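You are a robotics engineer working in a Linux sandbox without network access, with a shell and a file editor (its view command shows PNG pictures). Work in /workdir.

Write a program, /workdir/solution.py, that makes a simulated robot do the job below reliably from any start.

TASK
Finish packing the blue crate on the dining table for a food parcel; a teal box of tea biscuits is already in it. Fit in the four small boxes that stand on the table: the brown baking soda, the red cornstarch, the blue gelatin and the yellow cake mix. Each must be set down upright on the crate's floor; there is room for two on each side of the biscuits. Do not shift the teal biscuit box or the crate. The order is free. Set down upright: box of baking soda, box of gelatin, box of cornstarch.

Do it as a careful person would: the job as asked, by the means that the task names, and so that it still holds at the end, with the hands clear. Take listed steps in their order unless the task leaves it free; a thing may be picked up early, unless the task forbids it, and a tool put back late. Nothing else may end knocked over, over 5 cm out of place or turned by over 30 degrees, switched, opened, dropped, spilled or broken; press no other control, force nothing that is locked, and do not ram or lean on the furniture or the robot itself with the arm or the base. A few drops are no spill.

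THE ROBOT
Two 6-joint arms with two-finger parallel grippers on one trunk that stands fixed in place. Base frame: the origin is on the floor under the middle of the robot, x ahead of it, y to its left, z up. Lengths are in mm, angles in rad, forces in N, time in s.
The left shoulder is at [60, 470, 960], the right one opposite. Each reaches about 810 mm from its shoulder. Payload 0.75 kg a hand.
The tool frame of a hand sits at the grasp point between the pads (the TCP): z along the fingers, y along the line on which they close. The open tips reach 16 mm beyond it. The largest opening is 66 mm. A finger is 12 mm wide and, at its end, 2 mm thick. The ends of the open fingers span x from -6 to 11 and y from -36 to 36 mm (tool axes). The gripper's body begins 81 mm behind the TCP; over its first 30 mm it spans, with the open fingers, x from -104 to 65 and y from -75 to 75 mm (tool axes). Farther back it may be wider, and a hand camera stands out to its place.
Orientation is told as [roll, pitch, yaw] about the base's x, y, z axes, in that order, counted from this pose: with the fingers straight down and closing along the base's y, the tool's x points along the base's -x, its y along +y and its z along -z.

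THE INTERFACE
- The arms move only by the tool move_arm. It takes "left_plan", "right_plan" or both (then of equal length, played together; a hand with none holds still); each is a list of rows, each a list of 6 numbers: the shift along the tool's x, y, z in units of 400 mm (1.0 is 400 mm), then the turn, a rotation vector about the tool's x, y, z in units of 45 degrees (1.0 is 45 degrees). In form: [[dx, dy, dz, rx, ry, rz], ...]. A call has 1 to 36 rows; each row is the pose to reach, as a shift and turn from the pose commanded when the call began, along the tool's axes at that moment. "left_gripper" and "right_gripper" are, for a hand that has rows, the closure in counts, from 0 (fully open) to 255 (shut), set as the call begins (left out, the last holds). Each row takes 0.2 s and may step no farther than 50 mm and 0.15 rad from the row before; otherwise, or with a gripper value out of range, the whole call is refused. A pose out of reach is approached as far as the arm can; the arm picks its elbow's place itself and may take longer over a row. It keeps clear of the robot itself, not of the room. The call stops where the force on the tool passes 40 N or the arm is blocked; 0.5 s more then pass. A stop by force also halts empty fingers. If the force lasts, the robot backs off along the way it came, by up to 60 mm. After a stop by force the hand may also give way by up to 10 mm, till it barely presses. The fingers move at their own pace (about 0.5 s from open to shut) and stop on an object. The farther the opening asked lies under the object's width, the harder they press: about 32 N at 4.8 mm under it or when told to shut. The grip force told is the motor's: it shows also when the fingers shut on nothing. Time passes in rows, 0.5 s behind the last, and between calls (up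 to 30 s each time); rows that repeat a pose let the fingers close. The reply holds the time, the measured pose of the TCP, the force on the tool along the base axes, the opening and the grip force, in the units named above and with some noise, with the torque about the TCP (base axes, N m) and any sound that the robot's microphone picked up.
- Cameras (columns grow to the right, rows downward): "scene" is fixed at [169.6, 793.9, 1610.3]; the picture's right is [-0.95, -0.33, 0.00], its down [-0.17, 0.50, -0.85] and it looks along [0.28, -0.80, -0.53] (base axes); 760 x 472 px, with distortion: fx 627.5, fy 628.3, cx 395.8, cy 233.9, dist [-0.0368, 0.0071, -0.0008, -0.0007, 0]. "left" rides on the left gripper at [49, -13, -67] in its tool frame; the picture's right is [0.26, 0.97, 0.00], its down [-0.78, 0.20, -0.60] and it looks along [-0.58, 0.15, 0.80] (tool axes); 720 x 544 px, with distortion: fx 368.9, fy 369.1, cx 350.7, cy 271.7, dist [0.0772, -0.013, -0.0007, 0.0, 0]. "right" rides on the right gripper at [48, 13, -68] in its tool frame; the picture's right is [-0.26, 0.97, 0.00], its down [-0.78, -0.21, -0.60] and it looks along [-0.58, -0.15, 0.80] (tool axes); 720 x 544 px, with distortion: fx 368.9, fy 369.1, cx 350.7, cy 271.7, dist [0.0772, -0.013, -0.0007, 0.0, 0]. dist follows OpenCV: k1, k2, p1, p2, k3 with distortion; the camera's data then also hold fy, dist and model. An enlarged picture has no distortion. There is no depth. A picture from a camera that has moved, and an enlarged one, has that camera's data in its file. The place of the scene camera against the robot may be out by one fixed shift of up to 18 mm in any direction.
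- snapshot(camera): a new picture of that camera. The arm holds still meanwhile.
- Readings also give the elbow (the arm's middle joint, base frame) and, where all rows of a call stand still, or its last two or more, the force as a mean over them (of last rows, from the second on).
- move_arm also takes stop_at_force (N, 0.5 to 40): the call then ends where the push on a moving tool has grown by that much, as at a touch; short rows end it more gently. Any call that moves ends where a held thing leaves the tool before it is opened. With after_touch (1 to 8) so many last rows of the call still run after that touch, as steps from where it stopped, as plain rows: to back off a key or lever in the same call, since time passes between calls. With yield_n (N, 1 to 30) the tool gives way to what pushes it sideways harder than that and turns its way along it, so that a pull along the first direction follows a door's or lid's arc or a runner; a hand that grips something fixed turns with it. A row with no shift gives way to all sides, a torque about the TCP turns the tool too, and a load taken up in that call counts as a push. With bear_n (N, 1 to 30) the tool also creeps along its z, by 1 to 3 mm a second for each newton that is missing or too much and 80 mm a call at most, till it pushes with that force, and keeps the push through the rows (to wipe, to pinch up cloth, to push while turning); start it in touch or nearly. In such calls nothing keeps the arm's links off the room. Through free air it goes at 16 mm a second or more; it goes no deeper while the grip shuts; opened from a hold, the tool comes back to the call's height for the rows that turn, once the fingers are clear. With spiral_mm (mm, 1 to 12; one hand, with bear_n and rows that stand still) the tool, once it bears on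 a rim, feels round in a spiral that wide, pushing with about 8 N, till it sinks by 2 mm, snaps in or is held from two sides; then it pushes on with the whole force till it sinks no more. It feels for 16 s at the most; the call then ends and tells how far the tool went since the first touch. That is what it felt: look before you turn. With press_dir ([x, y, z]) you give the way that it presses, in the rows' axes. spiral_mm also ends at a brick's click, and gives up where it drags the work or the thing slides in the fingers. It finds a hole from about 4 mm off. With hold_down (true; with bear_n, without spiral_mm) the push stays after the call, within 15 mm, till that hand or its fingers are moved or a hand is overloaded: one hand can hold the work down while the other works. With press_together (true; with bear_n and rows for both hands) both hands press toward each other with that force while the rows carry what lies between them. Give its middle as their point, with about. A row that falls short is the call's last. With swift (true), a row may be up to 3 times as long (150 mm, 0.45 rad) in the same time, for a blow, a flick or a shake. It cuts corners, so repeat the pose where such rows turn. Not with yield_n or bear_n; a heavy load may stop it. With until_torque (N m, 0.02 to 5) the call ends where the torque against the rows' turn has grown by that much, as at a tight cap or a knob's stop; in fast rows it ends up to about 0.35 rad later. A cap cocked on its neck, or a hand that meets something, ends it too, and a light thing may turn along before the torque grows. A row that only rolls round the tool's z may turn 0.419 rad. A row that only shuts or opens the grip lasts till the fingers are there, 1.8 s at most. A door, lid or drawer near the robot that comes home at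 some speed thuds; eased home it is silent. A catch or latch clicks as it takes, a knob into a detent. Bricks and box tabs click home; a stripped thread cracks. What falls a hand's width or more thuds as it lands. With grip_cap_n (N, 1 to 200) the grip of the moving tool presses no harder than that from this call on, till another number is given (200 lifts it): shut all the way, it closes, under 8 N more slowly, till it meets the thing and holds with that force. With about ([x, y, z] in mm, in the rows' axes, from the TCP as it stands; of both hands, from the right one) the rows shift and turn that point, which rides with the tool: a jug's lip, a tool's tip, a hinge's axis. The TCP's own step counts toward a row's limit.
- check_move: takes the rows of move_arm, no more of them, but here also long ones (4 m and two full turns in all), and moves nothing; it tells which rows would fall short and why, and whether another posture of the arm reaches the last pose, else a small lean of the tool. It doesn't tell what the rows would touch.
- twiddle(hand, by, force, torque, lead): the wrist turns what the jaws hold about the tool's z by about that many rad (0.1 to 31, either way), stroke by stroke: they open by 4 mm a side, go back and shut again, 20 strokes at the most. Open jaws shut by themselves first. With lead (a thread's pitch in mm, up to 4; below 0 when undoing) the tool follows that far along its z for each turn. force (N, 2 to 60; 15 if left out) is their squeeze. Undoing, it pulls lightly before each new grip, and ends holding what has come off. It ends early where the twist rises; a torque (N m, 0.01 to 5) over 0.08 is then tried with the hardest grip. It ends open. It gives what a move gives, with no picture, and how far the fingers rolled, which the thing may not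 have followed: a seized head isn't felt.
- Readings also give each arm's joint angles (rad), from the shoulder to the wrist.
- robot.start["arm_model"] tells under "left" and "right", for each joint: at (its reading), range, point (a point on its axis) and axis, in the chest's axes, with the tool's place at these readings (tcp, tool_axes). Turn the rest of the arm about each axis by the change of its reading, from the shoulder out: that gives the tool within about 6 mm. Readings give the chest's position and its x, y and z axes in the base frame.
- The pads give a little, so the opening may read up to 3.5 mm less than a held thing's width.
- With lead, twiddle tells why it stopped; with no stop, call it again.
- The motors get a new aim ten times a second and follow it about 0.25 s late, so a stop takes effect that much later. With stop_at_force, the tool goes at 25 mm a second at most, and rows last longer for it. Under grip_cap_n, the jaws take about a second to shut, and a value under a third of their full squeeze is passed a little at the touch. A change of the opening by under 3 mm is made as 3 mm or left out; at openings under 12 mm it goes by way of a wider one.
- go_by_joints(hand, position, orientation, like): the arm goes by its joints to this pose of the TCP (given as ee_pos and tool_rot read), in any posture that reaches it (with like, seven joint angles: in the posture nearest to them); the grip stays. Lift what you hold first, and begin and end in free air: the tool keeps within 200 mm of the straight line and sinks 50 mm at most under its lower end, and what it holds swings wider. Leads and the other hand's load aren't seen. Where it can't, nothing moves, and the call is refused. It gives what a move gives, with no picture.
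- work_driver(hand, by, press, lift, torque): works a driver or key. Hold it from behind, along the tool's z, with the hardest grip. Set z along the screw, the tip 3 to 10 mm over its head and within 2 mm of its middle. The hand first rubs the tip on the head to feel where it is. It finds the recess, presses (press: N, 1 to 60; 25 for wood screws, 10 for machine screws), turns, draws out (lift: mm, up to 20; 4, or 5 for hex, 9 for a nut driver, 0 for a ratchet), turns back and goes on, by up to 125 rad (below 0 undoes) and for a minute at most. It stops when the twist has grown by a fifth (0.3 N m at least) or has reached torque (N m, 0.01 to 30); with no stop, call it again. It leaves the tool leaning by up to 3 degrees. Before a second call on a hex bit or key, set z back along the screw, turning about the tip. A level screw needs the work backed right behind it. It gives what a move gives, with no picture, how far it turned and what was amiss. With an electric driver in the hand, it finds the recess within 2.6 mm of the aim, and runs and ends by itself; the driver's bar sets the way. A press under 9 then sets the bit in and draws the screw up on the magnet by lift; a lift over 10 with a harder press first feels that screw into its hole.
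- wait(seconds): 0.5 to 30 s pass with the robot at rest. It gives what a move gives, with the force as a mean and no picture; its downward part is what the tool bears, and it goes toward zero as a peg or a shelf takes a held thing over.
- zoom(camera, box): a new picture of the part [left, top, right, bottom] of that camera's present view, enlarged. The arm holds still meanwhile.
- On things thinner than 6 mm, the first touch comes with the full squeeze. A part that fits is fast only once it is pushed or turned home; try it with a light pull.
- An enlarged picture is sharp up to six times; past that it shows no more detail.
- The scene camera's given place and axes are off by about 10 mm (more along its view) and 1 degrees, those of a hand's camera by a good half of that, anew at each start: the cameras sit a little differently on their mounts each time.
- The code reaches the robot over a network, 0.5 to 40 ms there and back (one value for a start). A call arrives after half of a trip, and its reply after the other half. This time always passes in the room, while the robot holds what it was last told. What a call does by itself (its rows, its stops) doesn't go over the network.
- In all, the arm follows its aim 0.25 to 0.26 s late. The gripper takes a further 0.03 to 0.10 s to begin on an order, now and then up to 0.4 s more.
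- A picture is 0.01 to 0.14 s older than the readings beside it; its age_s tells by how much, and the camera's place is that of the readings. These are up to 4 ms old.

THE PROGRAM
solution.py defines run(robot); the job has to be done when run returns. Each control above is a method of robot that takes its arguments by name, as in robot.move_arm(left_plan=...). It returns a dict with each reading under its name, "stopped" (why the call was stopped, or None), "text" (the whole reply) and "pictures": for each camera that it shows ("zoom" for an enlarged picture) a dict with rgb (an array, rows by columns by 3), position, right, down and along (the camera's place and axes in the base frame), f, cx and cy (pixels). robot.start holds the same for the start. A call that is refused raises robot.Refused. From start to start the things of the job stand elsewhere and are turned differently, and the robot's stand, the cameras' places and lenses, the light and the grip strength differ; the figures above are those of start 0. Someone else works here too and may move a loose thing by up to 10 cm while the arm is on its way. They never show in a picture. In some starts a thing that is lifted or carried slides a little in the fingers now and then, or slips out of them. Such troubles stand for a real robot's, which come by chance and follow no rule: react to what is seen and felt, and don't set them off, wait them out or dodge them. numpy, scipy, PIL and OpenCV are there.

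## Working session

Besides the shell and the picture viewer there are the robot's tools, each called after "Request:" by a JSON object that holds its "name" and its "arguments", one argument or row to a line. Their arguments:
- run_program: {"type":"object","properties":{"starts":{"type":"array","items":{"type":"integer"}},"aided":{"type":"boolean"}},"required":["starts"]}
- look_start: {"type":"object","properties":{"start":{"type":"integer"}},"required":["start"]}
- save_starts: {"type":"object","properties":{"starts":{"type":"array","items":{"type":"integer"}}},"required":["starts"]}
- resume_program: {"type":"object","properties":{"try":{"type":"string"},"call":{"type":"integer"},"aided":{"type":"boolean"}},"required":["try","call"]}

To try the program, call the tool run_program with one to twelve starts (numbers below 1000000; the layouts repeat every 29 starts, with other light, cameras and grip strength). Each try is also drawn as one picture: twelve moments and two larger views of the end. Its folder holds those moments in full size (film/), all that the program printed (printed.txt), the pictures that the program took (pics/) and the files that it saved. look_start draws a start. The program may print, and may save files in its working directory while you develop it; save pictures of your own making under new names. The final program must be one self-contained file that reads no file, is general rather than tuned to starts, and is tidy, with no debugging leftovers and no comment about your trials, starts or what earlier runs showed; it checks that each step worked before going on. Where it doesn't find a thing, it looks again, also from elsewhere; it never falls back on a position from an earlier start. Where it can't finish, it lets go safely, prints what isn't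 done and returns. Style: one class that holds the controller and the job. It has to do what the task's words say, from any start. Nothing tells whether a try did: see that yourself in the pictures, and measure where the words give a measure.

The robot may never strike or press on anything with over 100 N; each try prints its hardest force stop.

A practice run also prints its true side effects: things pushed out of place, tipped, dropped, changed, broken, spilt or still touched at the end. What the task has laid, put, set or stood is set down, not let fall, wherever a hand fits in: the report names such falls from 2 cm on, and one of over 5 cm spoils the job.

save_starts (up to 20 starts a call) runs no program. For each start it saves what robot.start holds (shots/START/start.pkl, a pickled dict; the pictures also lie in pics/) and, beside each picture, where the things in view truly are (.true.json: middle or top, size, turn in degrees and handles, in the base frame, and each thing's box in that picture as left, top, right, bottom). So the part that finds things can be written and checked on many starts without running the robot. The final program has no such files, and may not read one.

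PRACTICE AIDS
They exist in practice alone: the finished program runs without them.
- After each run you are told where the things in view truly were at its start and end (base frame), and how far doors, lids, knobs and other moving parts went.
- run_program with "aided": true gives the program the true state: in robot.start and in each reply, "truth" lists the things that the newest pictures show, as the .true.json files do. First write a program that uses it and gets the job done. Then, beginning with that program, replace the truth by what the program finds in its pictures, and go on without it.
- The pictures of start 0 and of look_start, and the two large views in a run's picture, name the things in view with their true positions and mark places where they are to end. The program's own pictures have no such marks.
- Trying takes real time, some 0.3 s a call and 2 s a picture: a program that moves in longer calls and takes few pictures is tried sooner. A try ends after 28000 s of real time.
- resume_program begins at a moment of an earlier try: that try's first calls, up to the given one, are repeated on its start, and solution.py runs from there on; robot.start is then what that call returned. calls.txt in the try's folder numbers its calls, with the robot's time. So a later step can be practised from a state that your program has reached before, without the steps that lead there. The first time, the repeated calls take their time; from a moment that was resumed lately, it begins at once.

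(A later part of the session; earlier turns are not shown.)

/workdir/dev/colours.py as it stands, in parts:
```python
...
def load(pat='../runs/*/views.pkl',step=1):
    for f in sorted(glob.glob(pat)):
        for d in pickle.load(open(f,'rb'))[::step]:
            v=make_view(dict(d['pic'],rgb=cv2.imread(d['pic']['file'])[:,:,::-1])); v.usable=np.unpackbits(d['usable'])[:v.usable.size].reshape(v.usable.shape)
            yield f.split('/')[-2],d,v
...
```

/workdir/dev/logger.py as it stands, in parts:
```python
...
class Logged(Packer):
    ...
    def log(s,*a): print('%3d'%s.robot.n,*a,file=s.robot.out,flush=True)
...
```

```bash
cd /workdir; cat src/f_job.py
```

```text
    # ----- Moving

    def send(self, hand, tools, **options):
        """Move through these poses.  Tells why the move was stopped, or None."""
        arm = self.arms[hand]
        rows = pose_step(inverse(arm.command) @ tools) / ROW_UNITS
        reply = self.robot.move_arm(**{hand + "_plan": rows.tolist()}, **options)
        self.read(reply)
        arm.command, short = tools[-1], "out of reach" in reply["text"]
        for each in self.arms.values() if reply["stopped"] else [arm] * short:
            each.command = each.tool
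        return reply["stopped"] or short and "stopped at the end of its reach"

    def set_fingers(self, hand, width):
        self.send(hand, np.array([self.arms[hand].command] * (2 if width else 9)), grip_cap_n=GRIP_FORCE,
                  **{hand + "_gripper": round(255 * (1 - width / OPEN))})

    def play(self, hand, path, pace):
        """Command a path of joint readings, ahead of it by what weight and friction take.  Tells why it stopped."""
        arm = self.arms[hand]
        path, aims = in_short_steps(hand, np.vstack([arm.joints, path]), pace), [joints_for(hand, arm.command)]
        for before, after in zip(path, path[1:]):
            arm.way = np.clip(arm.way + (after - before) / (0.12 * DEG), -1, 1)
            aims.append(after + arm.bias + joint_lag(hand, after, arm.way, len(self.held_by(hand))))
        tools = tool_at(hand, in_short_steps(hand, np.array(aims + aims[-1:]), 45)[1:])
        self.loosen(hand + " joints", np.eye(6) * (0.08 * DEG) ** 2 * min(np.abs(path[-1] - path[0]).sum(), 1))
        stops = (self.send(hand, part) for part in np.array_split(tools, (len(tools) + 31) // 32))
        return next(filter(None, stops), None)

    def drive(self, hand, path, pace=40, free=True):
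        """Follow a path of true joint angles.  In free air, what the arm falls short is made up for in the next move.

        Far out, the joints' friction alone may read as the force limit.  So a move that is stopped goes on slowly,
        unless it was going down.
        """
        arm, path = self.arms[hand], path - self.state[PART[hand + " joints"]]
        for _ in range(4):
            near = np.abs(path - arm.joints).max(-1)
            first = min(np.argmin(near) + (near.min() < 0.6 * DEG), len(path) - 1)
            path, stopped = path[first:], self.play(hand, path[first:], pace)
            if not stopped:
                break
            ahead = path[min(np.argmin(np.abs(path - arm.joints).max(-1)) + 3, len(path) - 1)]
            if "force" not in stopped or tool_at(hand, ahead)[2, 3] < arm.tool[2, 3] - 10:
                break
            pace = min(pace, 16) / 2
        require(not stopped, f"the {hand} arm was {stopped}")
        if free:
            error = joint_error(hand, arm.joints, tool_at(hand, path[-1]))
            arm.bias = np.clip(arm.bias + 0.8 * error, -2 * DEG, 2 * DEG)

    def straight_path(self, hand, goal, raised=0):
        start = self.true_tool(hand)
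        count = int(np.linalg.norm(pose_step(inverse(start) @ goal) * (1, 1, 1, 150, 150, 150)) / 9) + 1
        return joints_along(hand, shifted(blend(start, goal, np.arange(1, count + 1) / count), raised * EZ))

    def sparing_path(self, hand, goal, leeway):
        """The straight path; but it bows outward, by the leeway at most, where an overtaxed shoulder would rise."""
        path, joints = self.straight_path(hand, goal), self.true_joints(hand)
        if not leeway or not overtaxed(hand, joints, self.strength - 20):
            return path
        shifts = np.linspace(0, leeway, 20)[:, None] * turn(2, joints[0])[:, 0]
        ways = joints_for(hand, shifted(tool_at(hand, path)[:, None], shifts))
        return ways[np.arange(len(path)), (ways[:, :-1, 1] < joints[1]).sum(1)]

    def miss(self, hand, goal):
        """How far the pads, or the corners of a held box, are off from where they'd be at a pose of the tool."""
        points = PADS[None]
        for name in self.held_by(hand):
            points = carry(self.in_hand(name), corners(BOX))
        return carry(self.true_tool(hand), points) - carry(goal, points)

    def move_to(self, hand, goal, within, leeway=0):
        """Go straight to a pose and correct till the miss is within so many mm; in height it may be twice that."""
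        for _ in range(5):
            path = self.sparing_path(hand, goal, leeway)
            if np.linalg.norm(self.miss(hand, tool_at(hand, path[-1])) * (1, 1, 0.5), axis=-1).max() < within:
                return
            self.drive(hand, path, 12)
        miss = self.miss(hand, tool_at(hand, path[-1])) * (1, 1, 0.7)
        require(np.abs(miss).max() < within + 4, f"the {hand} hand doesn't get to its place")

    def rise(self, hand):
        tool = self.true_tool(hand)
        if lowest(tool) < FREE_HEIGHT - 8:
            self.drive(hand, self.straight_path(hand, hover_over(tool)), 12)

    def watch(self, hand, target, lookout=0):
        """Turn a hand's camera to a point, so that the fingers don't hide it."""
        arm, eye = self.arms[hand], LOOKOUTS[lookout] * (1, np.sign(SHOULDER[hand][1]), 1)
        sight = unit(target - eye)
        axes = tool_axes(np.arctan2(sight[1], sight[0]), np.arccos(-sight[2]) - 17 * DEG)
        goal = pose(axes, eye - axes @ arm.mount[:3, 3])
        if np.abs(pose_step(inverse(self.true_tool(hand)) @ goal) / (30, 30, 30, 0.1, 0.1, 0.1)).max() > 1:
            self.rise(hand)
            path = swing_path(hand, self.true_joints(hand), joints_for(hand, goal), self.balls(OTHER[hand]))
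            require(path is not None, f"the {hand} arm has no free way")
            self.drive(hand, path)

    # ----- Keeping track of the things

    def tour(self, target, lookouts):
        """Views of a point from these lookouts, with each hand; both end at the first."""
        views = []
        for hand in HANDS:
            for lookout in (*lookouts, 0):
                self.watch(hand, target, lookout)
                views.append(self.view(hand))
        return views

    def survey(self):
        """Find the crate, bring the cameras and arms in line by it, then find the boxes."""
        crate = self.spot_crate([self.view_of(camera, self.robot.start["pictures"][camera]) for camera in CAMERAS])
        for lookouts in ((2, 1), (3, 4), (1, 2)):
            middle = np.array([550, 0, TABLE_HEIGHT]) if crate is None else crate[:3, 3]
            views = self.tour(middle, lookouts)
            views = list(filter(None, [self.view("scene", middle + corners(np.array([260, 480, 90])))])) + views
            if crate is not None and self.adopt(self.best_of(("crate", crate, resting(25, 3), views[k:] + views[:k])
                                                             for k in range(len(views)))):
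                break
            crate = self.spot_crate(views)
        require("crate" in self.anchor, "the crate wasn't found")
        self.reset("biscuits", resting(4, 2), self.anchor["crate"] @ pose(position=EZ * (WALL + BISCUITS[2] - CRATE[2])))
        self.state[PART["biscuits"]] = self.state[PART["crate"]]
        self.search(views)
        self.follow("biscuits", views)

    def search(self, views):
        """Search the table and the crate's floor for the boxes that aren't known."""
        crate = self.anchor["crate"]
        spots = grid(np.r_[crate[:2, 3], TABLE_HEIGHT + BOX[2]], (330, 550), 10)
        spots[block_distance(spots, crate, CRATE) < 0, 2] += WALL
        self.find_boxes(BOXES, views, spots, UPRIGHT)

    def confirm(self, names, views):
        """Fit the crate and the boxes anew.  Boxes that the views speak against, or of those named not for, are lost."""
        self.follow("crate", views)
        for name in [name for name in BOXES if name in self.anchor and name not in self.holder]:
            result = self.best_of([(name, self.standing(self.where(name)), resting(4, 4), views)]
                                  if name in names else [])
            if name not in names:
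                result = self.follow(name, views)
            elif self.adopt(result):
                continue
            if name in names or result.due > 50 and result.merit < 0:
                del self.anchor[name]

    def review(self, names):
        """With both hands out of the way, check on all things and search for the missing ones."""
        middle = self.where("crate")[:3, 3]
        for hand in HANDS:
            self.watch(hand, middle)
        views = self.look_at(self.anchor, 170)
        self.confirm(names, views)
        for lookouts in ((), (2, 1), (3, 4)):
            if set(BOXES) - set(self.anchor):
                views += self.tour(middle, lookouts) + [self.view("scene")] if lookouts else []
                self.search(views)

    def standing(self, place):
        """The anchor of a box that stands upright there, on the table or in the crate."""
        inside = block_distance(place[:3, 3], self.where("crate"), CRATE + 200 * EZ) < 0
        return pose(turn(2, yaw_of(place)), np.r_[place[:2, 3], TABLE_HEIGHT + BOX[2] + WALL * inside])

    def packed(self, name):
        """Whether a box stands upright on the crate's floor."""
        if name not in self.anchor or name in self.holder or tilt_of(self.where(name)) > 5 * DEG:
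            return False
        sole = carry(inverse(self.where("crate")) @ self.where(name), SOLE)
        return (np.abs(sole[:, :2]) < CRATE[:2]).all() and np.abs(sole[:, 2] + CRATE[2] - WALL).max() < 6

    def held_by(self, hand):
        return [name for name, holder in self.holder.items() if holder == hand]

    def in_hand(self, name):
        return inverse(self.true_tool(self.holder[name])) @ self.where(name)

    def check_hold(self, name):
        """See how the box sits in the fingers; it may have slid along the pads or turned about them."""
        hand, before = self.holder[name], self.in_hand(name)
        require(self.grips_box(hand), f"the {name} slipped out of the fingers")
        views = self.look_at([name], 150)
        self.follow("crate", views)
        down = inverse(self.true_tool(hand))[:3, 2] * -1
        for slides, turns in (((0,), (0,)), ((0, 9, 18), (0, -10, 10, -22, 22))):
            guesses = [shifted(pose(turn(1, angle * DEG), PADS) @ shifted(before, -PADS), slide * down)
                       for slide in slides for angle in turns]
            best = self.best_of((name, guess, doubt(4, 0.8, 4, 1, 4, 1, PADS - guess[:3, 3]), views) for guess in guesses)
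            if best.merit > 0.1 * best.due:
                break
        require(self.adopt(best), f"the {name} isn't seen in the fingers")
        for other in set(BOXES) & set(self.anchor) - {name}:
            self.follow(other, views)

    def grips_box(self, hand, slack=5):
        return -6 < self.arms[hand].width - 2 * BOX[1] < slack

    # ----- The job

    def slots(self):
        """Places in the crate, midway between the biscuits and an end wall."""
        crate = self.where("crate")
        biscuits = (inverse(crate) @ self.where("biscuits"))[0, 3]
        side, along, yaw = SLOTS.T
        across = (biscuits + side * (BISCUITS[0] + CRATE[0] - WALL)) / 2
        return crate @ pose(turn(2, yaw * DEG), np.c_[across, along, np.full(len(SLOTS), WALL + BOX[2] - CRATE[2])])

    def stages(self):
        """Places on the table beside the crate, between the things that stood there; those at its front cost more."""
        crate = self.where("crate")
        places = pose(UPRIGHT, grid(crate[:3, 3] + (BOX[2] - CRATE[2]) * EZ, (144, 432), 24)[:, None]).reshape(-1, 4, 4)
        feet, hull = carry(places, corners(BOX * (0.85, 0.85, 1))[::2]), ConvexHull(self.ground).equations
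        ahead = feet[..., 0] - crate[0, 3]
        keep = (feet[..., :2] @ hull[:, :2].T + hull[:, 2] < 0).all((1, 2)) & (ahead < CRATE[0]).all(1)
        keep &= (block_distance(feet, crate, CRATE + 50 * EZ) > 15).all(1)
        return places[keep], ramp(-ahead[keep].min(1), CRATE[0] - 25, CRATE[0] + 12)

    def choose(self, held=None):
        """The best next transfer for which there's a free way, or None.  Its path leads to the box, or on with it."""
        boxes, (stages, costs) = {name: self.where(name) for name in BOXES if name in self.anchor}, self.stages()
        scene = Record(boxes=boxes, packed=set(filter(self.packed, boxes)), blocks=self.blocks(boxes),
                       slots=self.slots(), stages=stages, stage_costs=costs)
        hold = held and (held, self.holder[held], inverse(self.in_hand(held)))
        for step in ranked_transfers(scene, self.strength, self.doubts, hold):
            hand, balls = step.hand, self.balls(OTHER[step.hand])
            tool = self.true_tool(hand) if held else boxes[step.name] @ step.grasp
            gain = np.abs(carry(inverse(boxes[step.name]) @ step.end, SOLE) / BOX).max()
            if gain < 1.5 and not held and not step.packs:
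                continue
            move = (hand, tool, step.grip, step.end, self.blocks([step.name]), balls)
            step.path = drag_path(*move) if step.drags else carry_path(*move, self.strength)
            if step.path is not None and not held:
                rise = joints_along(hand, blend(tool, hover_over(tool), np.linspace(0, 1, 12)))
                step.path = swing_path(hand, self.true_joints(hand), rise[-1], balls)
            if step.path is not None:
                return step
        return None

    def pick(self, step):
        """Come down over the box, looking on the way, and shut the fingers on it."""
        name, hand = step.name, step.hand
        self.watch(OTHER[hand], self.where(name)[:3, 3])
        self.drive(hand, step.path)
        for heights, cameras in (((None, 45, 0), CAMERAS), ((0,), HANDS)):
            self.confirm([name], self.look_at([name], 150, cameras))
            require(name in self.anchor, f"the {name} isn't where it was")
            tool = self.where(name) @ step.grasp
            for height in heights:
                self.move_to(hand, hover_over(tool) if height is None else shifted(tool, height * EZ),
                             {None: 6, 45: 1.5, 0: 2.5}[height])
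        self.set_fingers(hand, 0)
        require(self.grips_box(hand, 14 if step.drags else 5), f"the fingers didn't shut on the {name}")
        offset = (step.grip @ inverse(self.true_tool(hand)) @ self.where(name))[:3, 3] * (1, 0, 1)
        pads, askew = carry(step.grip, PADS[None])[0], turn(2, -np.clip(step.skew, -5 * DEG, 5 * DEG))
        self.holder[name] = hand
        self.reset(name, doubt(2, 0.8, 2, 1, 2, 3 if step.skew else 1),
                   inverse(step.grip) @ pose(askew, pads + askew @ (offset - pads)))
        self.loosen(hand + " joints", np.eye(6) * (0.15 * DEG) ** 2)

    def drag(self, step):
        """Slide the held box over the table.  Each time the arm is stopped, it leaves more weight to the table."""
        hand = step.hand
        for raised in (3, -2, -7):
            path = drag_path(hand, self.true_tool(hand), inverse(self.in_hand(step.name)), step.end,
                             self.blocks([step.name]), self.balls(OTHER[hand]))
            if path is None:
                break
            with contextlib.suppress(RuntimeError):
                return self.drive(hand, joints_along(hand, shifted(tool_at(hand, path[1:]), raised * EZ)), 7, False)
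            require(self.grips_box(hand, 14), f"the {step.name} slipped out of the fingers")
        raise RuntimeError(f"the {step.name} can't be dragged")

    def lift(self, hand):
        """Lift the held box off the table.  If the shoulder can't, less is asked of it from now on."""
        strain = strain_at(hand, self.true_joints(hand))
        try:
            self.move_to(hand, shifted(self.true_tool(hand), 25 * EZ), 5)
        except RuntimeError:
            if self.grips_box(hand) and strain > self.strength - 100:
                self.strength = min(self.strength, strain - 60)
            raise

    def lower(self, step):
        """Carry the held box to just above its place, looking on the way."""
        name, hand = step.name, step.hand
        end = inverse(self.where("crate")) @ step.end
        self.watch(OTHER[hand], step.end[:3, 3])
        self.drive(hand, step.path, 18)
        for heights in ((108, 70, 14), (10,)) if step.packs else ((14,),):
            self.check_hold(name)
            slide = np.abs(carry(step.grip @ self.in_hand(name), corners(BOX)) - corners(BOX)).max()
            require(slide < 9, f"the {name} slid in the fingers")
            goal = self.where("crate") @ end @ inverse(self.in_hand(name))
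            above = self.where(name)[2, 3] - step.end[2, 3]
            if above > heights[0] + 25:
                self.move_to(hand, shifted(goal, (above - 8) * EZ), 4, 7)
            for height in heights:
                self.move_to(hand, shifted(goal, height * EZ), 2.5 if step.packs else 5, 7)

    def deliver(self, name):
        """Bring the held box to its place in the crate or on the table, in a new way after each setback."""
        hand = self.holder[name]
        self.lift(hand)
        self.check_hold(name)
        require(carry(inverse(self.in_hand(name)), PADS[None])[0, 2] < BOX[2] - 14, f"the {name} is held too high")
        for _ in range(5):
            step = self.choose(name)
            require(step, f"there's no way on for the {name}")
            try:
                return self.lower(step)
            except RuntimeError as trouble:
                self.take_note(trouble)
            self.check_hold(name)
        raise RuntimeError(f"the {name} doesn't get to its place")

    def height_of(self, name):
        """How far a box is above the table, or above the crate's floor."""
        place = self.where(name)
        return carry(place, SOLE)[:, 2].min() - (self.standing(place)[2, 3] - BOX[2] + self.state[PART["table"]][2])

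    def set_down(self, name):
        """Lower the held box till it stands: by the estimate, or because the hand no longer follows."""
        hand, stalls = self.holder[name], 0
        goal = self.true_tool(hand)
        while stalls < 3 and self.grips_box(hand, 14) and (height := self.height_of(name)) > 1.5:
            before = self.true_tool(hand)[2, 3]
            goal[2, 3] = before - min(height + 3, 14) - 5 * stalls
            with contextlib.suppress(RuntimeError):
                self.drive(hand, self.sparing_path(hand, goal, 12), 5, free=False)
            stalls = stalls + 1 if self.true_tool(hand)[2, 3] > before - 1.5 else 0

    def let_go(self, hand):
        """Set down what the hand holds, open it and take it up."""
        for name in self.held_by(hand):
            self.set_down(name)
            place = self.where(name)
            del self.holder[name], self.anchor[name]
            if self.grips_box(hand, 14):
                self.reset(name, resting(3, 3), self.standing(place))
        self.loosen(hand + " joints", np.eye(6) * (0.15 * DEG) ** 2)
        if self.arms[hand].width < OPEN - 3:
            self.set_fingers(hand, AJAR if self.arms[hand].width < AJAR - 6 else OPEN)
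        self.rise(hand)
        self.set_fingers(hand, OPEN)

    def take_note(self, trouble):
        """Tell of a setback.  What the arms have learnt of their lag may be spoilt by it."""
        print(f"Setback: {trouble}.")
        for arm in self.arms.values():
            arm.bias = np.zeros(6)

    def pack(self):
        self.survey()
        moved = []
        for _ in range(30):
            if moved or set(BOXES) - set(self.anchor):
                self.review(moved)
            self.ground = np.vstack([self.ground, *(carry(at, corners(half))[:, :2] for at, half in self.blocks())])
            step = not all(map(self.packed, set(BOXES) & set(self.anchor))) and self.choose()
            if not step:
                break
            try:
                self.pick(step)
                self.drag(step) if step.drags else self.deliver(step.name)
            except RuntimeError as trouble:
                self.take_note(trouble)
                self.doubts[step.name][step.hold] += 0.5
            self.doubts[step.name][step.hold] += 0.2
            self.let_go(step.hand)
            moved = [step.name]

    def run(self):
        try:
            self.pack()
        except (RuntimeError, self.robot.Refused) as trouble:
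            print(f"Stopped: {trouble}.")
        left = [name for name in BOXES if not self.packed(name)]
        print(f"Not done: {', '.join(left)} not packed." if left else "All four boxes stand upright in the crate.")


def run(robot):
    Packer(robot).run()
```

```bash
cd /workdir; cat dev/build.py; cat dev/logger.py; cat layouts.txt | head -60; ls runs | tail -20
```

```text
import glob,sys
def text(): return ''.join(open(f).read() for f in sorted(glob.glob('/workdir/src/*.py')))
if __name__=='__main__':
    open('/workdir/solution.py','w').write(text()+''.join('\n'+open(f).read() for f in sys.argv[1:]))
import pickle, time, traceback
np.set_printoptions(precision=1,suppress=True,linewidth=220)
class Spy:
    def __init__(s,robot,out):
        s.r=robot; s.start=robot.start; s.Refused=robot.Refused; s.calls=[]; s.out=out; s.truth={}; s.n=0; s.note(robot.start,'start',{})
    def note(s,r,name,kw):
        s.calls.append((name,kw,{k:({c:{a:b for a,b in p.items() if a!='rgb'} for c,p in v.items()} if k=='pictures' else v) for k,v in r.items()}))
        for t in r.get('truth') or []:
            n='crate' if 'crate' in t['name'] else 'biscuits' if 'biscuit' in t['name'] else t['name'][7:]
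            if 'yaw' in t: s.truth[n]=t
        extra=[l for l in r.get('text','').split('\n') if l and not l.startswith(('left','right','chest','time_s','truth','stop'))]
        extra+=[l for l in r.get('text','').split('\n') if 'out of reach' in l]
        if name not in('start','zoom','snapshot') and (r.get('stopped') or extra): print('   !!',s.n,name,(r.get('stopped') or '')[:75],extra,file=s.out)
    def __getattr__(s,name):
        def call(**kw):
            r=getattr(s.r,name)(**kw); s.n+=1; s.note(r,name,kw); return r
        return call
class Logged(Packer):
    deep=0
    def log(s,*a): print('%3d'%s.robot.n,*a,file=s.robot.out,flush=True)
    def view_of(s,c,p):
        s.deep+=1; v=super().view_of(c,p); s.deep-=1; v.n=s.robot.n; s.fresh=getattr(s,'fresh',[])+[v]; return v
    def measure(s,v,n,search=None):
        f=super().measure(v,n,search)
        s.fits=getattr(s,'fits',[])+(['%s:%.2f/%d'%(v.camera[0],f.support,f.count)] if f else [])
        return f
    def follow(s,n,views,*a,**k):
        s.fits=[]; r=super().follow(n,views,*a,**k); r.fits=s.fits
        if not s.deep and r.due: s.log('   follow',n,*s.fits,s.err(n))
        return r
    def best_of(s,t):
        s.deep+=1; r=super().best_of(t); s.deep-=1; return r
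    def adopt(s,r):
        ok=super().adopt(r)
        if r.due: s.log('   adopt' if ok else '   REJECT',r.name,'merit %.0f'%r.merit,*r.fits,s.err(r.name) if ok else r.place[:3,3])
        return ok
    def err(s,n):
        T=s.robot.truth
        if n not in s.anchor or 'crate' not in s.anchor: return ''
        P=s.where(n); txt='at %s yaw %.0f tilt %.1f'%(P[:3,3],yaw_of(P)/DEG,tilt_of(P)/DEG)
        if n in T and 'crate' in T:
            e=P[:3,3]-T[n]['centre']; ec=s.where('crate')[:3,3]-T['crate']['centre']
            txt+=' ERR %s %.1f'%(e-ec*(n!='crate'),wrap(yaw_of(P)/DEG-T[n]['yaw']+90*(n=='biscuits'),180))
        return txt
    def flush(s):
        for v in getattr(s,'fresh',[]):
            im=v.image[:,:,::-1].clip(0,255).astype(np.uint8).copy()
            for n in s.anchor:
                e=visible_edges(v,MODELS[n],inverse(s.camera(v))@s.where(n,view=v),lambda P,e:np.zeros(len(P),bool))
                for q in e.pixel: cv2.circle(im,tuple((q*16).astype(int)),14,(0,255,0),-1,cv2.LINE_AA,4)
            cv2.imwrite('ov%03d_%s.jpg'%(v.n,v.camera),im,[cv2.IMWRITE_JPEG_QUALITY,80])
        s.fresh=[]
    def drive(s,hand,path,*a,**k):
        if 'crate' in s.anchor: s.flush()
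        try: super().drive(hand,path,*a,**k)
        finally:
            g=tool_at(hand,path[-1]); A=s.arms[hand]; m=s.miss(hand,g)
            s.log(' drive',hand,len(path),'to',g[:3,3],'miss',m.mean(0),'max %.1f'%np.abs(m).max(),'q',s.true_joints(hand)/DEG,'bias',A.bias/DEG,'F',A.force,'w',A.width,'S %.0f'%strain_at(hand,s.true_joints(hand)))
    def set_fingers(s,hand,w):
        s.flush(); super().set_fingers(hand,w); s.log(' fingers',hand,w,s.arms[hand].width)
    def choose(s,held=None):
        t=time.process_time(); p=super().choose(held)
        if p: s.log('CHOOSE','held' if held else '',p.name,p.hand,'lean %.0f'%(np.arccos(min(1,-p.grip[2,2]))/DEG),'from',s.where(p.name)[:3,3],'%.0f'%(yaw_of(s.where(p.name))/DEG),'to',p.end[:3,3],'%.0f'%(yaw_of(p.end)/DEG),'PACKS' if p.packs else 'DRAGS skew %.0f'%(wrap(np.arctan2(-p.grasp[0,1],p.grasp[1,1]),np.pi)/DEG) if p.drags else 'TABLE','cost %.1f'%p.cost,'%.1fs'%(time.process_time()-t))
        else: s.log('CHOOSE nothing',held)
        return p
    def check_hold(s,n):
        super().check_hold(n); G=inverse(s.in_hand(n)); s.log('  hold',n,'pads',carry(G,PADS[None])[0],'lean %.1f'%(np.arccos(min(1,-G[2,2]))/DEG),'y axis',G[:3,1]/DEG)
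    def set_down(s,n):
        super().set_down(n); s.robot.snapshot(camera='scene') if s.robot.truth else 0; s.log('LET GO',n,s.err(n),'TRUE',*[s.robot.truth.get(n,{}).get(k) for k in ('centre','yaw','tilt')])
    def take_note(s,t):
        s.log('SETBACK',t); super().take_note(t)
_require=require
def run(robot):
    global require
    out=open('log.txt','w'); spy=Spy(robot,out); p=Logged(spy); t=time.time()
    def require(c,tr):
        if not c: p.log('TROUBLE',tr)
        _require(c,tr)
    try: p.run()
    except Exception: traceback.print_exc(); traceback.print_exc(file=out)
    p.flush(); p.log('END %.0fs cpu %.0fs'%(time.time()-t,time.process_time()),'offsets',*[p.state[PART[h+' joints']]/DEG for h in HANDS])
    pickle.dump(spy.calls,open('calls.pkl','wb')); out.close()
0 L [284.9, 54.7, 1050.2] R [276.7, -757.9, 1105.3] cam [ 169.6  793.9 1610.3] [-0.2, 0.1, 959.8]
     box of baking soda [757.0, -353.0, 825.0] [85.0, 45.0, 140.0] -129.0 [755.0, 895.0]
     box of cake mix [493.0, 76.0, 825.0] [85.0, 45.0, 140.0] -87.0 [755.0, 895.0]
     box of cornstarch [447.0, -270.0, 825.0] [85.0, 45.0, 140.0] -174.0 [755.0, 895.0]
     box of gelatin [650.0, 120.0, 825.0] [85.0, 45.0, 140.0] 0.0 [755.0, 895.0]
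     box of tea biscuits [580.0, -100.0, 794.0] [150.0, 45.0, 70.0] 90.0 [759.0, 829.0]
     recycling crate [580.0, -100.0, 805.0] [260.0, 200.0, 100.0] 0.0 [755.0, 855.0]
1 L [282.4, 68.1, 1050.0] R [283.1, -758.0, 1060.3] cam [ 490.5 -979.5 1631.3] [-0.1, -0.0, 960.1]
     box of baking soda [660.0, -422.0, 825.0] [85.0, 45.0, 140.0] -172.0 [755.0, 895.0]
     box of cake mix [483.0, 165.0, 825.0] [85.0, 45.0, 140.0] -167.0 [755.0, 895.0]
     box of cornstarch [472.0, -318.0, 825.0] [85.0, 45.0, 140.0] -90.0 [755.0, 895.0]
     box of gelatin [593.0, 213.0, 825.0] [85.0, 45.0, 140.0] -174.0 [755.0, 895.0]
     box of tea biscuits [580.0, -100.0, 794.0] [150.0, 45.0, 70.0] 90.0 [759.0, 829.0]
     recycling crate [580.0, -100.0, 805.0] [260.0, 200.0, 100.0] 0.0 [755.0, 855.0]
2 L [289.8, 21.9, 1072.3] R [280.7, -310.3, 1147.7] cam [  376.  -1064.9  1629.5] [0.2, 0.0, 960.1]
     box of baking soda [452.0, -390.0, 825.0] [85.0, 45.0, 140.0] 90.0 [755.0, 895.0]
     box of cake mix [400.0, 70.0, 825.0] [85.0, 45.0, 140.0] 0.0 [755.0, 895.0]
     box of cornstarch [349.0, -413.0, 825.0] [85.0, 45.0, 140.0] 14.0 [755.0, 895.0]
     box of gelatin [534.0, 96.0, 825.0] [85.0, 45.0, 140.0] 164.0 [755.0, 895.0]
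     box of tea biscuits [480.0, -150.0, 794.0] [150.0, 45.0, 70.0] 90.0 [759.0, 829.0]
     recycling crate [480.0, -150.0, 805.0] [260.0, 200.0, 100.0] 0.0 [755.0, 855.0]
3 L [280.1, 75.1, 1050.3] R [294.9, -197.2, 1141.5] cam [1629.9  -84.5 1206.6] [0.2, -0.1, 959.9]
     box of baking soda [556.0, -340.0, 825.0] [85.0, 45.0, 140.0] -180.0 [755.0, 895.0]
     box of cake mix [503.0, 67.0, 825.0] [85.0, 45.0, 140.0] 86.0 [755.0, 895.0]
     box of cornstarch [460.0, -424.0, 825.0] [85.0, 45.0, 140.0] -86.0 [755.0, 895.0]
     box of gelatin [635.0, 216.0, 825.0] [85.0, 45.0, 140.0] -76.0 [755.0, 895.0]
     box of tea biscuits [530.0, -100.0, 794.0] [150.0, 45.0, 70.0] 90.0 [759.0, 829.0]
     recycling crate [530.0, -100.0, 805.0] [260.0, 200.0, 100.0] 0.0 [755.0, 855.0]
4 L [278.9, 80.1, 1050.5] R [313.9, -730.6, 1039.9] cam [ 243.5  940.6 1516.5] [0.0, 0.0, 960.1]
     box of baking soda [720.0, -262.0, 825.0] [85.0, 45.0, 140.0] 6.0 [755.0, 895.0]
     box of cake mix [476.0, 176.0, 825.0] [85.0, 45.0, 140.0] 13.0 [755.0, 895.0]
     box of cornstarch [424.0, -268.0, 825.0] [85.0, 45.0, 140.0] 179.0 [755.0, 895.0]
     box of gelatin [619.0, 215.0, 825.0] [85.0, 45.0, 140.0] -82.0 [755.0, 895.0]
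     box of tea biscuits [530.0, 0.0, 794.0] [150.0, 45.0, 70.0] 90.0 [759.0, 829.0]
     recycling crate [530.0, 0.0, 805.0] [260.0, 200.0, 100.0] 0.0 [755.0, 855.0]
5 L [281.9, 69.6, 1079.4] R [399.1, -288.5, 1051.5] cam [  243.  -1404.   1817.8] [0.1, -0.0, 960.1]
     box of baking soda [582.0, -362.0, 825.0] [85.0, 45.0, 140.0] -18.0 [755.0, 895.0]
     box of cake mix [429.0, 112.0, 825.0] [85.0, 45.0, 140.0] 0.0 [755.0, 895.0]
     box of cornstarch [458.0, -343.0, 825.0] [85.0, 45.0, 140.0] 50.0 [755.0, 895.0]
     box of gelatin [600.0, 70.0, 825.0] [85.0, 45.0, 140.0] 0.0 [755.0, 895.0]
     box of tea biscuits [530.0, -150.0, 794.0] [150.0, 45.0, 70.0] 90.0 [759.0, 829.0]
     recycling crate [530.0, -150.0, 805.0] [260.0, 200.0, 100.0] 0.0 [755.0, 855.0]
6 L [285.5, 51.6, 1049.8] R [331.4, -254.8, 1102.8] cam [  402.1 -1462.3  1797.5] [-0.1, 0.1, 959.9]
     box of baking soda [600.0, -370.0, 825.0] [85.0, 45.0, 140.0] 0.0 [755.0, 895.0]
     box of cake mix [402.0, 56.0, 825.0] [85.0, 45.0, 140.0] -178.0 [755.0, 895.0]
     box of cornstarch [485.0, -361.0, 825.0] [85.0, 45.0, 140.0] -78.0 [755.0, 895.0]
     box of gelatin [654.0, 154.0, 825.0] [85.0, 45.0, 140.0] 128.0 [755.0, 895.0]
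     box of tea biscuits [530.0, -150.0, 794.0] [150.0, 45.0, 70.0] 90.0 [759.0, 829.0]
     recycling crate [530.0, -150.0, 805.0] [260.0, 200.0, 100.0] 0.0 [755.0, 855.0]
7 L [283.4, 62.3, 1050.0] R [321.6, -267.3, 1124.7] cam [ 710.1  573.5 1269.2] [-0.0, -0.1, 960.0]
     box of baking soda [674.0, -316.0, 825.0] [85.0, 45.0, 140.0] -85.0 [755.0, 895.0]
     box of cake mix [416.0, 78.0, 825.0] [85.0, 45.0, 140.0] -40.0 [755.0, 895.0]
     box of cornstarch [442.0, -350.0, 825.0] [85.0, 45.0, 140.0] 0.0 [755.0, 895.0]
     box of gelatin [581.0, 32.0, 825.0] [85.0, 45.0, 140.0] 99.0 [755.0, 895.0]
     box of tea biscuits [530.0, -150.0, 794.0] [150.0, 45.0, 70.0] 90.0 [759.0, 829.0]
     recycling crate [530.0, -150.0, 805.0] [260.0, 200.0, 100.0] 0.0 [755.0, 855.0]
8 L [280.5, 74.5, 1050.7] R [422.4, -337.0, 1051.6] cam [1168.4 -303.  1165. ] [0.1, -0.0, 959.9]
     box of baking soda [579.0, -375.0, 825.0] [85.0, 45.0, 140.0] 129.0 [755.0, 895.0]
     box of cake mix [459.0, 169.0, 825.0] [85.0, 45.0, 140.0] 84.0 [755.0, 895.0]
     box of cornstarch [406.0, -386.0, 825.0] [85.0, 45.0, 140.0] 93.0 [755.0, 895.0]
013_start53
013_start55
013_start61
013_start62
013_start63
013_start64
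013_start65
013_start66
014_start67
014_start68
014_start69
014_start70
014_start71
014_start72
014_start73
014_start74
014_start75
014_start76
014_start77
014_start78
```

```bash
cd /workdir; cat dev/t_plan.py; awk 'length > 120 {print FILENAME": "FNR": "length}' src/*.py
```

```text
from lib import *
class Fake(Packer):
    def send(self,hand,tools,**o):
        arm=self.arms[hand]; self.rows=getattr(self,'rows',0)+len(tools)
        d=pose_step(inverse(np.concatenate([arm.command[None],tools[:-1]]))@tools)
        assert np.linalg.norm(d[:,:3],axis=1).max()<50 and np.linalg.norm(d[:,3:],axis=1).max()<.15
        arm.command=tools[-1]; aim=joints_for(hand,tools)
        self.q5=min(self.q5,aim[:,4].min())
        arm.joints=aim[-1]-joint_lag(hand,aim[-1],arm.way,len(self.held_by(hand))); arm.tool=tool_at(hand,arm.joints)
        if hand+'_gripper' in o: arm.width=max(44,66*(1-o[hand+'_gripper']/255))
    def survey(self):
        for n,P in self.th.items(): self.reset(n,resting(1,1),P)
        self.review([])
    def review(self,n):
        for h in HANDS: self.watch(h,self.where('crate')[:3,3])
    def look_at(self,*a): return []
    def confirm(self,*a): pass
    def check_hold(self,*a): pass
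    def take_note(self,t): self.trace.append('!!'+str(t))
    def choose(self,held=None):
        t=time.process_time(); s=super().choose(held); self.slow=max(self.slow,time.process_time()-t)
        if s and not self.trace: self.trace.append('cost %.1f'%s.cost)
        if s and (held or s.drags):
            T=self.true_tool(s.hand) if held else self.where(s.name)@s.grasp; E=s.end@s.grip; c=self.where('crate')
            k=0 if held else wrap(np.arctan2(-s.grasp[0,1],s.grasp[1,1]),np.pi)/DEG
            self.trace.append('%s %s%.0f%s>%s(%.0f,%.0f,%.0f) %.0f/%.0f %.0f/%.0f'%(s.name[:2],s.hand[0].upper(),np.arccos(min(1,-s.grip[2,2]))/DEG,'sk%.0f'%k if abs(k)>1 else '','IN' if s.packs else 'drag' if s.drags else 'tab',*(s.end-c)[:2,3],yaw_of(s.end)/DEG,stretch_to(s.hand,T),stretch_to(s.hand,E),*[strain_at(s.hand,joints_for(s.hand,x))/10 for x in (T,E)]))
        return s
def shake(th,rng):
    n=rng.choice(list(BOXES))
    for _ in range(200):
        a,r=rng.uniform(0,7),rng.uniform(40,100); P=shifted(th[n],r*np.array([np.cos(a),np.sin(a),0]))
        bl=[b for m in th if m!=n for b in solid_blocks(m,th[m])]; pts=carry(P,SOLE+30*EZ)
        if min(block_distance(pts,*b).min() for b in bl)>15 and block_distance(pts,th['crate'],CRATE).min()>0 and pts[:,0].min()>th['crate'][0,3]-165: th[n]=P; return '%s@(%.0f,%.0f,%.0f)'%(n[:2],*P[:2,3],yaw_of(P)/DEG)
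if __name__=='__main__':
  for s in (range(int(sys.argv[1]),int(sys.argv[3]) if len(sys.argv)>3 else 29,int(sys.argv[2])) if ',' not in sys.argv[1] else eval(sys.argv[1])):
    d=pickle.load(open(f'../shots/{s%29}/start.pkl','rb')); t0=time.time()
    p=Fake(Record(start=d,Refused=KeyError)); p.th=truth(s); p.trace=[]; p.q5=9; p.slow=0
    note=shake(p.th,np.random.default_rng(s)) if s>=29 else ''
    try: p.pack()
    except RuntimeError as e: p.trace.append('STOP %s'%e)
    print(s,note,'FAIL' if not all(map(p.packed,BOXES)) else '','%.0f/%.0fs q5 %.0f'%(p.slow,time.time()-t0,p.q5/DEG),' | '.join(p.trace),flush=True)
src/b_vision.py: 46: 122
src/b_vision.py: 292: 123
src/b_vision.py: 300: 125
src/b_vision.py: 308: 125
src/d_plan.py: 162: 121
src/d_plan.py: 250: 123
src/d_plan.py: 254: 127
src/e_filter.py: 7: 123
src/e_filter.py: 38: 121
src/e_filter.py: 66: 126
src/e_filter.py: 87: 123
src/e_filter.py: 200: 121
src/f_job.py: 124: 121
src/f_job.py: 137: 121
src/f_job.py: 189: 122
```

```bash
cd /workdir; grep -h SETBACK runs/01[234]*/log.txt | sed 's/^ *[0-9]* //' | sed 's/baking soda\|cornstarch\|gelatin\|cake mix/X/; s/left\|right/H/' | sort | uniq -c | sort -rn; for d in runs/01[234]*; do echo -n "$(grep -c SETBACK $d/log.txt)/$(grep -c 'CHOOSE  ' $d/log.txt) "; done; echo; grep -h '!!' runs/01[1234]*/log.txt | sed 's/^ *!! [0-9]* //' | cut -c1-200 | sed 's/[0-9.-]\+/N/g' | sort | uniq -c | sort -rn | head; python - <<'E'
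import pickle,glob
seen=set()
for f in glob.glob('/workdir/runs/0*/calls.pkl'):
    try: c=pickle.load(open(f,'rb'))
    except Exception: continue
    for n,kw,r in c:
        s=r.get('stopped')
        if s:
            import re
            k=re.sub(r'[-0-9.]+','N',s)
            if k not in seen: seen.add(k); print(repr(s))
E
```

```text
     15 SETBACK the X is held too high
      5 SETBACK the X slid in the fingers
      2 SETBACK the X slipped out of the fingers
      1 SETBACK the H arm was stopped in row 9 (left hand): the held thing left the tool; the commanded pose is now the measured one
      1 SETBACK the H arm was stopped in row 18 (right hand): the held thing left the tool; the commanded pose is now the measured one
0/5 0/4 0/4 0/6 2/7 0/5 0/6 1/7 0/5 0/7 0/4 3/5 0/4 1/4 0/6 2/6 1/5 0/4 0/5 2/6 0/7 0/4 0/6 0/4 2/6 0/4 5/9 3/7 0/4 0/4 1/5 1/6 0/5 0/5 
     24 move_arm stopped in row N (left hand): the force on the tool passed its limit at N  []
      3 move_arm stopped in row N (left hand): the force on the tool passed its limit at N []
      2 move_arm stopped in row N (left hand): the held thing left the tool; the commanded p []
      1 move_arm stopped in row N (right hand): the held thing left the tool; the commanded []
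      1 move_arm  ['heard: thud']
'stopped in row 3 (left hand): the force on the tool passed its limit at 40 N (the readings are from after the stop); the commanded pose is now the measured one'
'stopped in row 2 (left hand): the held thing left the tool; the commanded pose is now the measured one'
'stopped in row 18 (right hand): the held thing left the tool; the commanded pose is now the measured one'
'stopped in row 4 (right hand): the force on the tool passed its limit at 40 N (the readings are from after the stop); the commanded pose is now the measured one'
```

```bash
cd /workdir; python - <<'E'
import glob,re,numpy as np
# merit of the crate / other boxes in top-level follows
cr=[];bx=[]
for f in glob.glob('runs/01[234]*/log.txt'):
    for l in open(f):
        m=re.match(r'\s*(\d+)\s+follow (crate|baking soda|cornstarch|gelatin|cake mix) (.*)',l)
        if not m: continue
        fits=[(float(a),int(b)) for a,b in re.findall(r'[slr]:([\d.]+)/(\d+)',m[3])]
        due=sum(b for a,b in fits); merit=sum(b*max(a-.62,-.08) for a,b in fits)
        (cr if m[2]=='crate' else bx).append((merit/due,due,f,l[:110].strip()))
for L in (cr,bx):
    L=[x for x in L if x[1]>50]; L.sort(); print(len(L))
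    for x in L[:12]: print('%.3f %d %s %s'%x)
E
```

```text
989
-0.080 65 runs/013_start65/log.txt 231    follow crate l:0.47/65 at [ 527.5 -148.6  803.2] yaw 0 tilt 0.1 ERR [-2.5  1.4 -1.8] 0.3
-0.080 65 runs/013_start65/log.txt 93    follow crate l:0.43/65 at [ 528.  -148.5  803.1] yaw 0 tilt 0.1 ERR [-2.   1.5 -1.9] 0.3
-0.080 71 runs/012_start7/log.txt 78    follow crate l:0.52/71 at [ 527.9 -150.7  803.8] yaw 0 tilt 0.1 ERR [-2.1 -0.7 -1.2] 0.1
-0.080 83 runs/014_start67/log.txt 242    follow crate l:0.44/83 at [ 533.1 -150.6  805.4] yaw -0 tilt 0.1 ERR [ 3.1 -0.6  0.4] -0.2
-0.080 87 runs/012_start28/log.txt 139    follow crate l:0.51/87 at [ 529.8 -147.7  805.3] yaw -0 tilt 0.0 ERR [-0.2  2.3  0.3] -0.2
-0.080 88 runs/013_start63/log.txt 57    follow crate l:0.52/88 at [ 529.3 -154.9  803. ] yaw -0 tilt 0.1 ERR [-0.7 -4.9 -2. ] -0.2
-0.080 103 runs/014_start67/log.txt 116    follow crate l:0.49/103 at [ 533.7 -150.8  805. ] yaw -0 tilt 0.1 ERR [ 3.7 -0.8  0. ] -0.2
-0.080 202 runs/012_start28/log.txt 144    follow crate s:0.50/113 l:0.51/89 at [ 529.8 -147.7  805.2] yaw -0 tilt 0.0 ERR [-0.2  2.3  0.2] -0.2
-0.080 223 runs/012_start28/log.txt 133    follow crate s:0.53/127 l:0.52/96 at [ 529.8 -147.6  805. ] yaw -0 tilt 0.0 ERR [-0.2  2.4  0. ] -0.2
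-0.080 93 runs/013_start53/log.txt 145    follow crate l:0.54/93 at [ 531.5 -150.3  803.8] yaw -0 tilt 0.2 ERR [ 1.5 -0.3 -1.2] -0.0
-0.075 245 runs/013_start65/log.txt 249    follow crate s:0.55/129 l:0.52/116 at [ 527.6 -148.7  803.1] yaw 0 tilt 0.1 ERR [-2.4  1.3 -1.9] 0.3
-0.070 67 runs/012_start7/log.txt 221    follow crate l:0.55/67 at [ 527.8 -151.2  803.7] yaw 0 tilt 0.0 ERR [-2.2 -1.2 -1.3] 0.2
2364
-0.036 211 runs/012_start20/log.txt 58    follow gelatin l:0.50/186 r:0.91/25 at [567.2 128.5 824.9] yaw 162 tilt 0.0 ERR [-0.2  1.4 -0.1] 0.5
-0.026 400 runs/014_start67/log.txt 108    follow gelatin s:0.58/176 l:0.55/186 r:0.87/38 at [605.3  69.  825.1] yaw -0 tilt 0.0 ERR [ 1.5 -0.2  0
-0.001 473 runs/014_start67/log.txt 88    follow gelatin s:0.57/168 l:0.52/186 r:0.81/119 at [605.6  69.9 825. ] yaw -0 tilt 0.1 ERR [ 1.6  0.6 -
0.002 70 runs/013_start63/log.txt 35    follow cornstarch s:0.86/18 l:0.39/52 at [ 456.4 -347.9  822.6] yaw 50 tilt 0.0 ERR [-1.2 -0.1 -0.3] -0
0.010 488 runs/014_start67/log.txt 55    follow gelatin s:0.57/168 l:0.50/186 r:0.83/134 at [605.2  69.6 824.9] yaw -1 tilt 0.0 ERR [1.3 0.2 0.
0.014 484 runs/014_start67/log.txt 198    follow gelatin s:0.49/168 l:0.59/186 r:0.82/130 at [605.3  68.9 825. ] yaw -1 tilt 0.1 ERR [ 2.2 -0.5 -
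0.018 299 runs/013_start66/log.txt 46    follow gelatin s:0.77/128 l:0.52/171 at [602.6 116.4 822.5] yaw -1 tilt 0.0 ERR [3.5 0.1 0.1] -0.7
0.031 328 runs/014_start78/log.txt 48    follow gelatin s:0.72/150 l:0.57/164 r:0.86/14 at [566.3 129.1 824.1] yaw 162 tilt 0.1 ERR [-0.6  1.4 -
0.036 221 runs/014_start78/log.txt 59    follow gelatin l:0.61/186 r:0.90/35 at [566.4 129.2 824.4] yaw 162 tilt 0.1 ERR [-0.4  1.1 -0.4] 0.4
0.039 267 runs/013_start66/log.txt 87    follow gelatin s:0.74/113 l:0.58/143 r:0.86/11 at [602.6 116.3 822.2] yaw -1 tilt 0.0 ERR [ 3.6 -0.3 -0
0.048 139 runs/014_start71/log.txt 277    follow cake mix s:0.58/45 r:0.71/94 at [659.3 109.5 827.5] yaw 1 tilt 0.0 ERR [ 0.6  0.3 -0.4] 0.6
0.050 57 runs/013_start50/log.txt 68    follow gelatin r:0.67/57 at [574.3 220.2 821. ] yaw 95 tilt 0.0 ERR [ 2.8 -0.4 -0.3] -0.2
```

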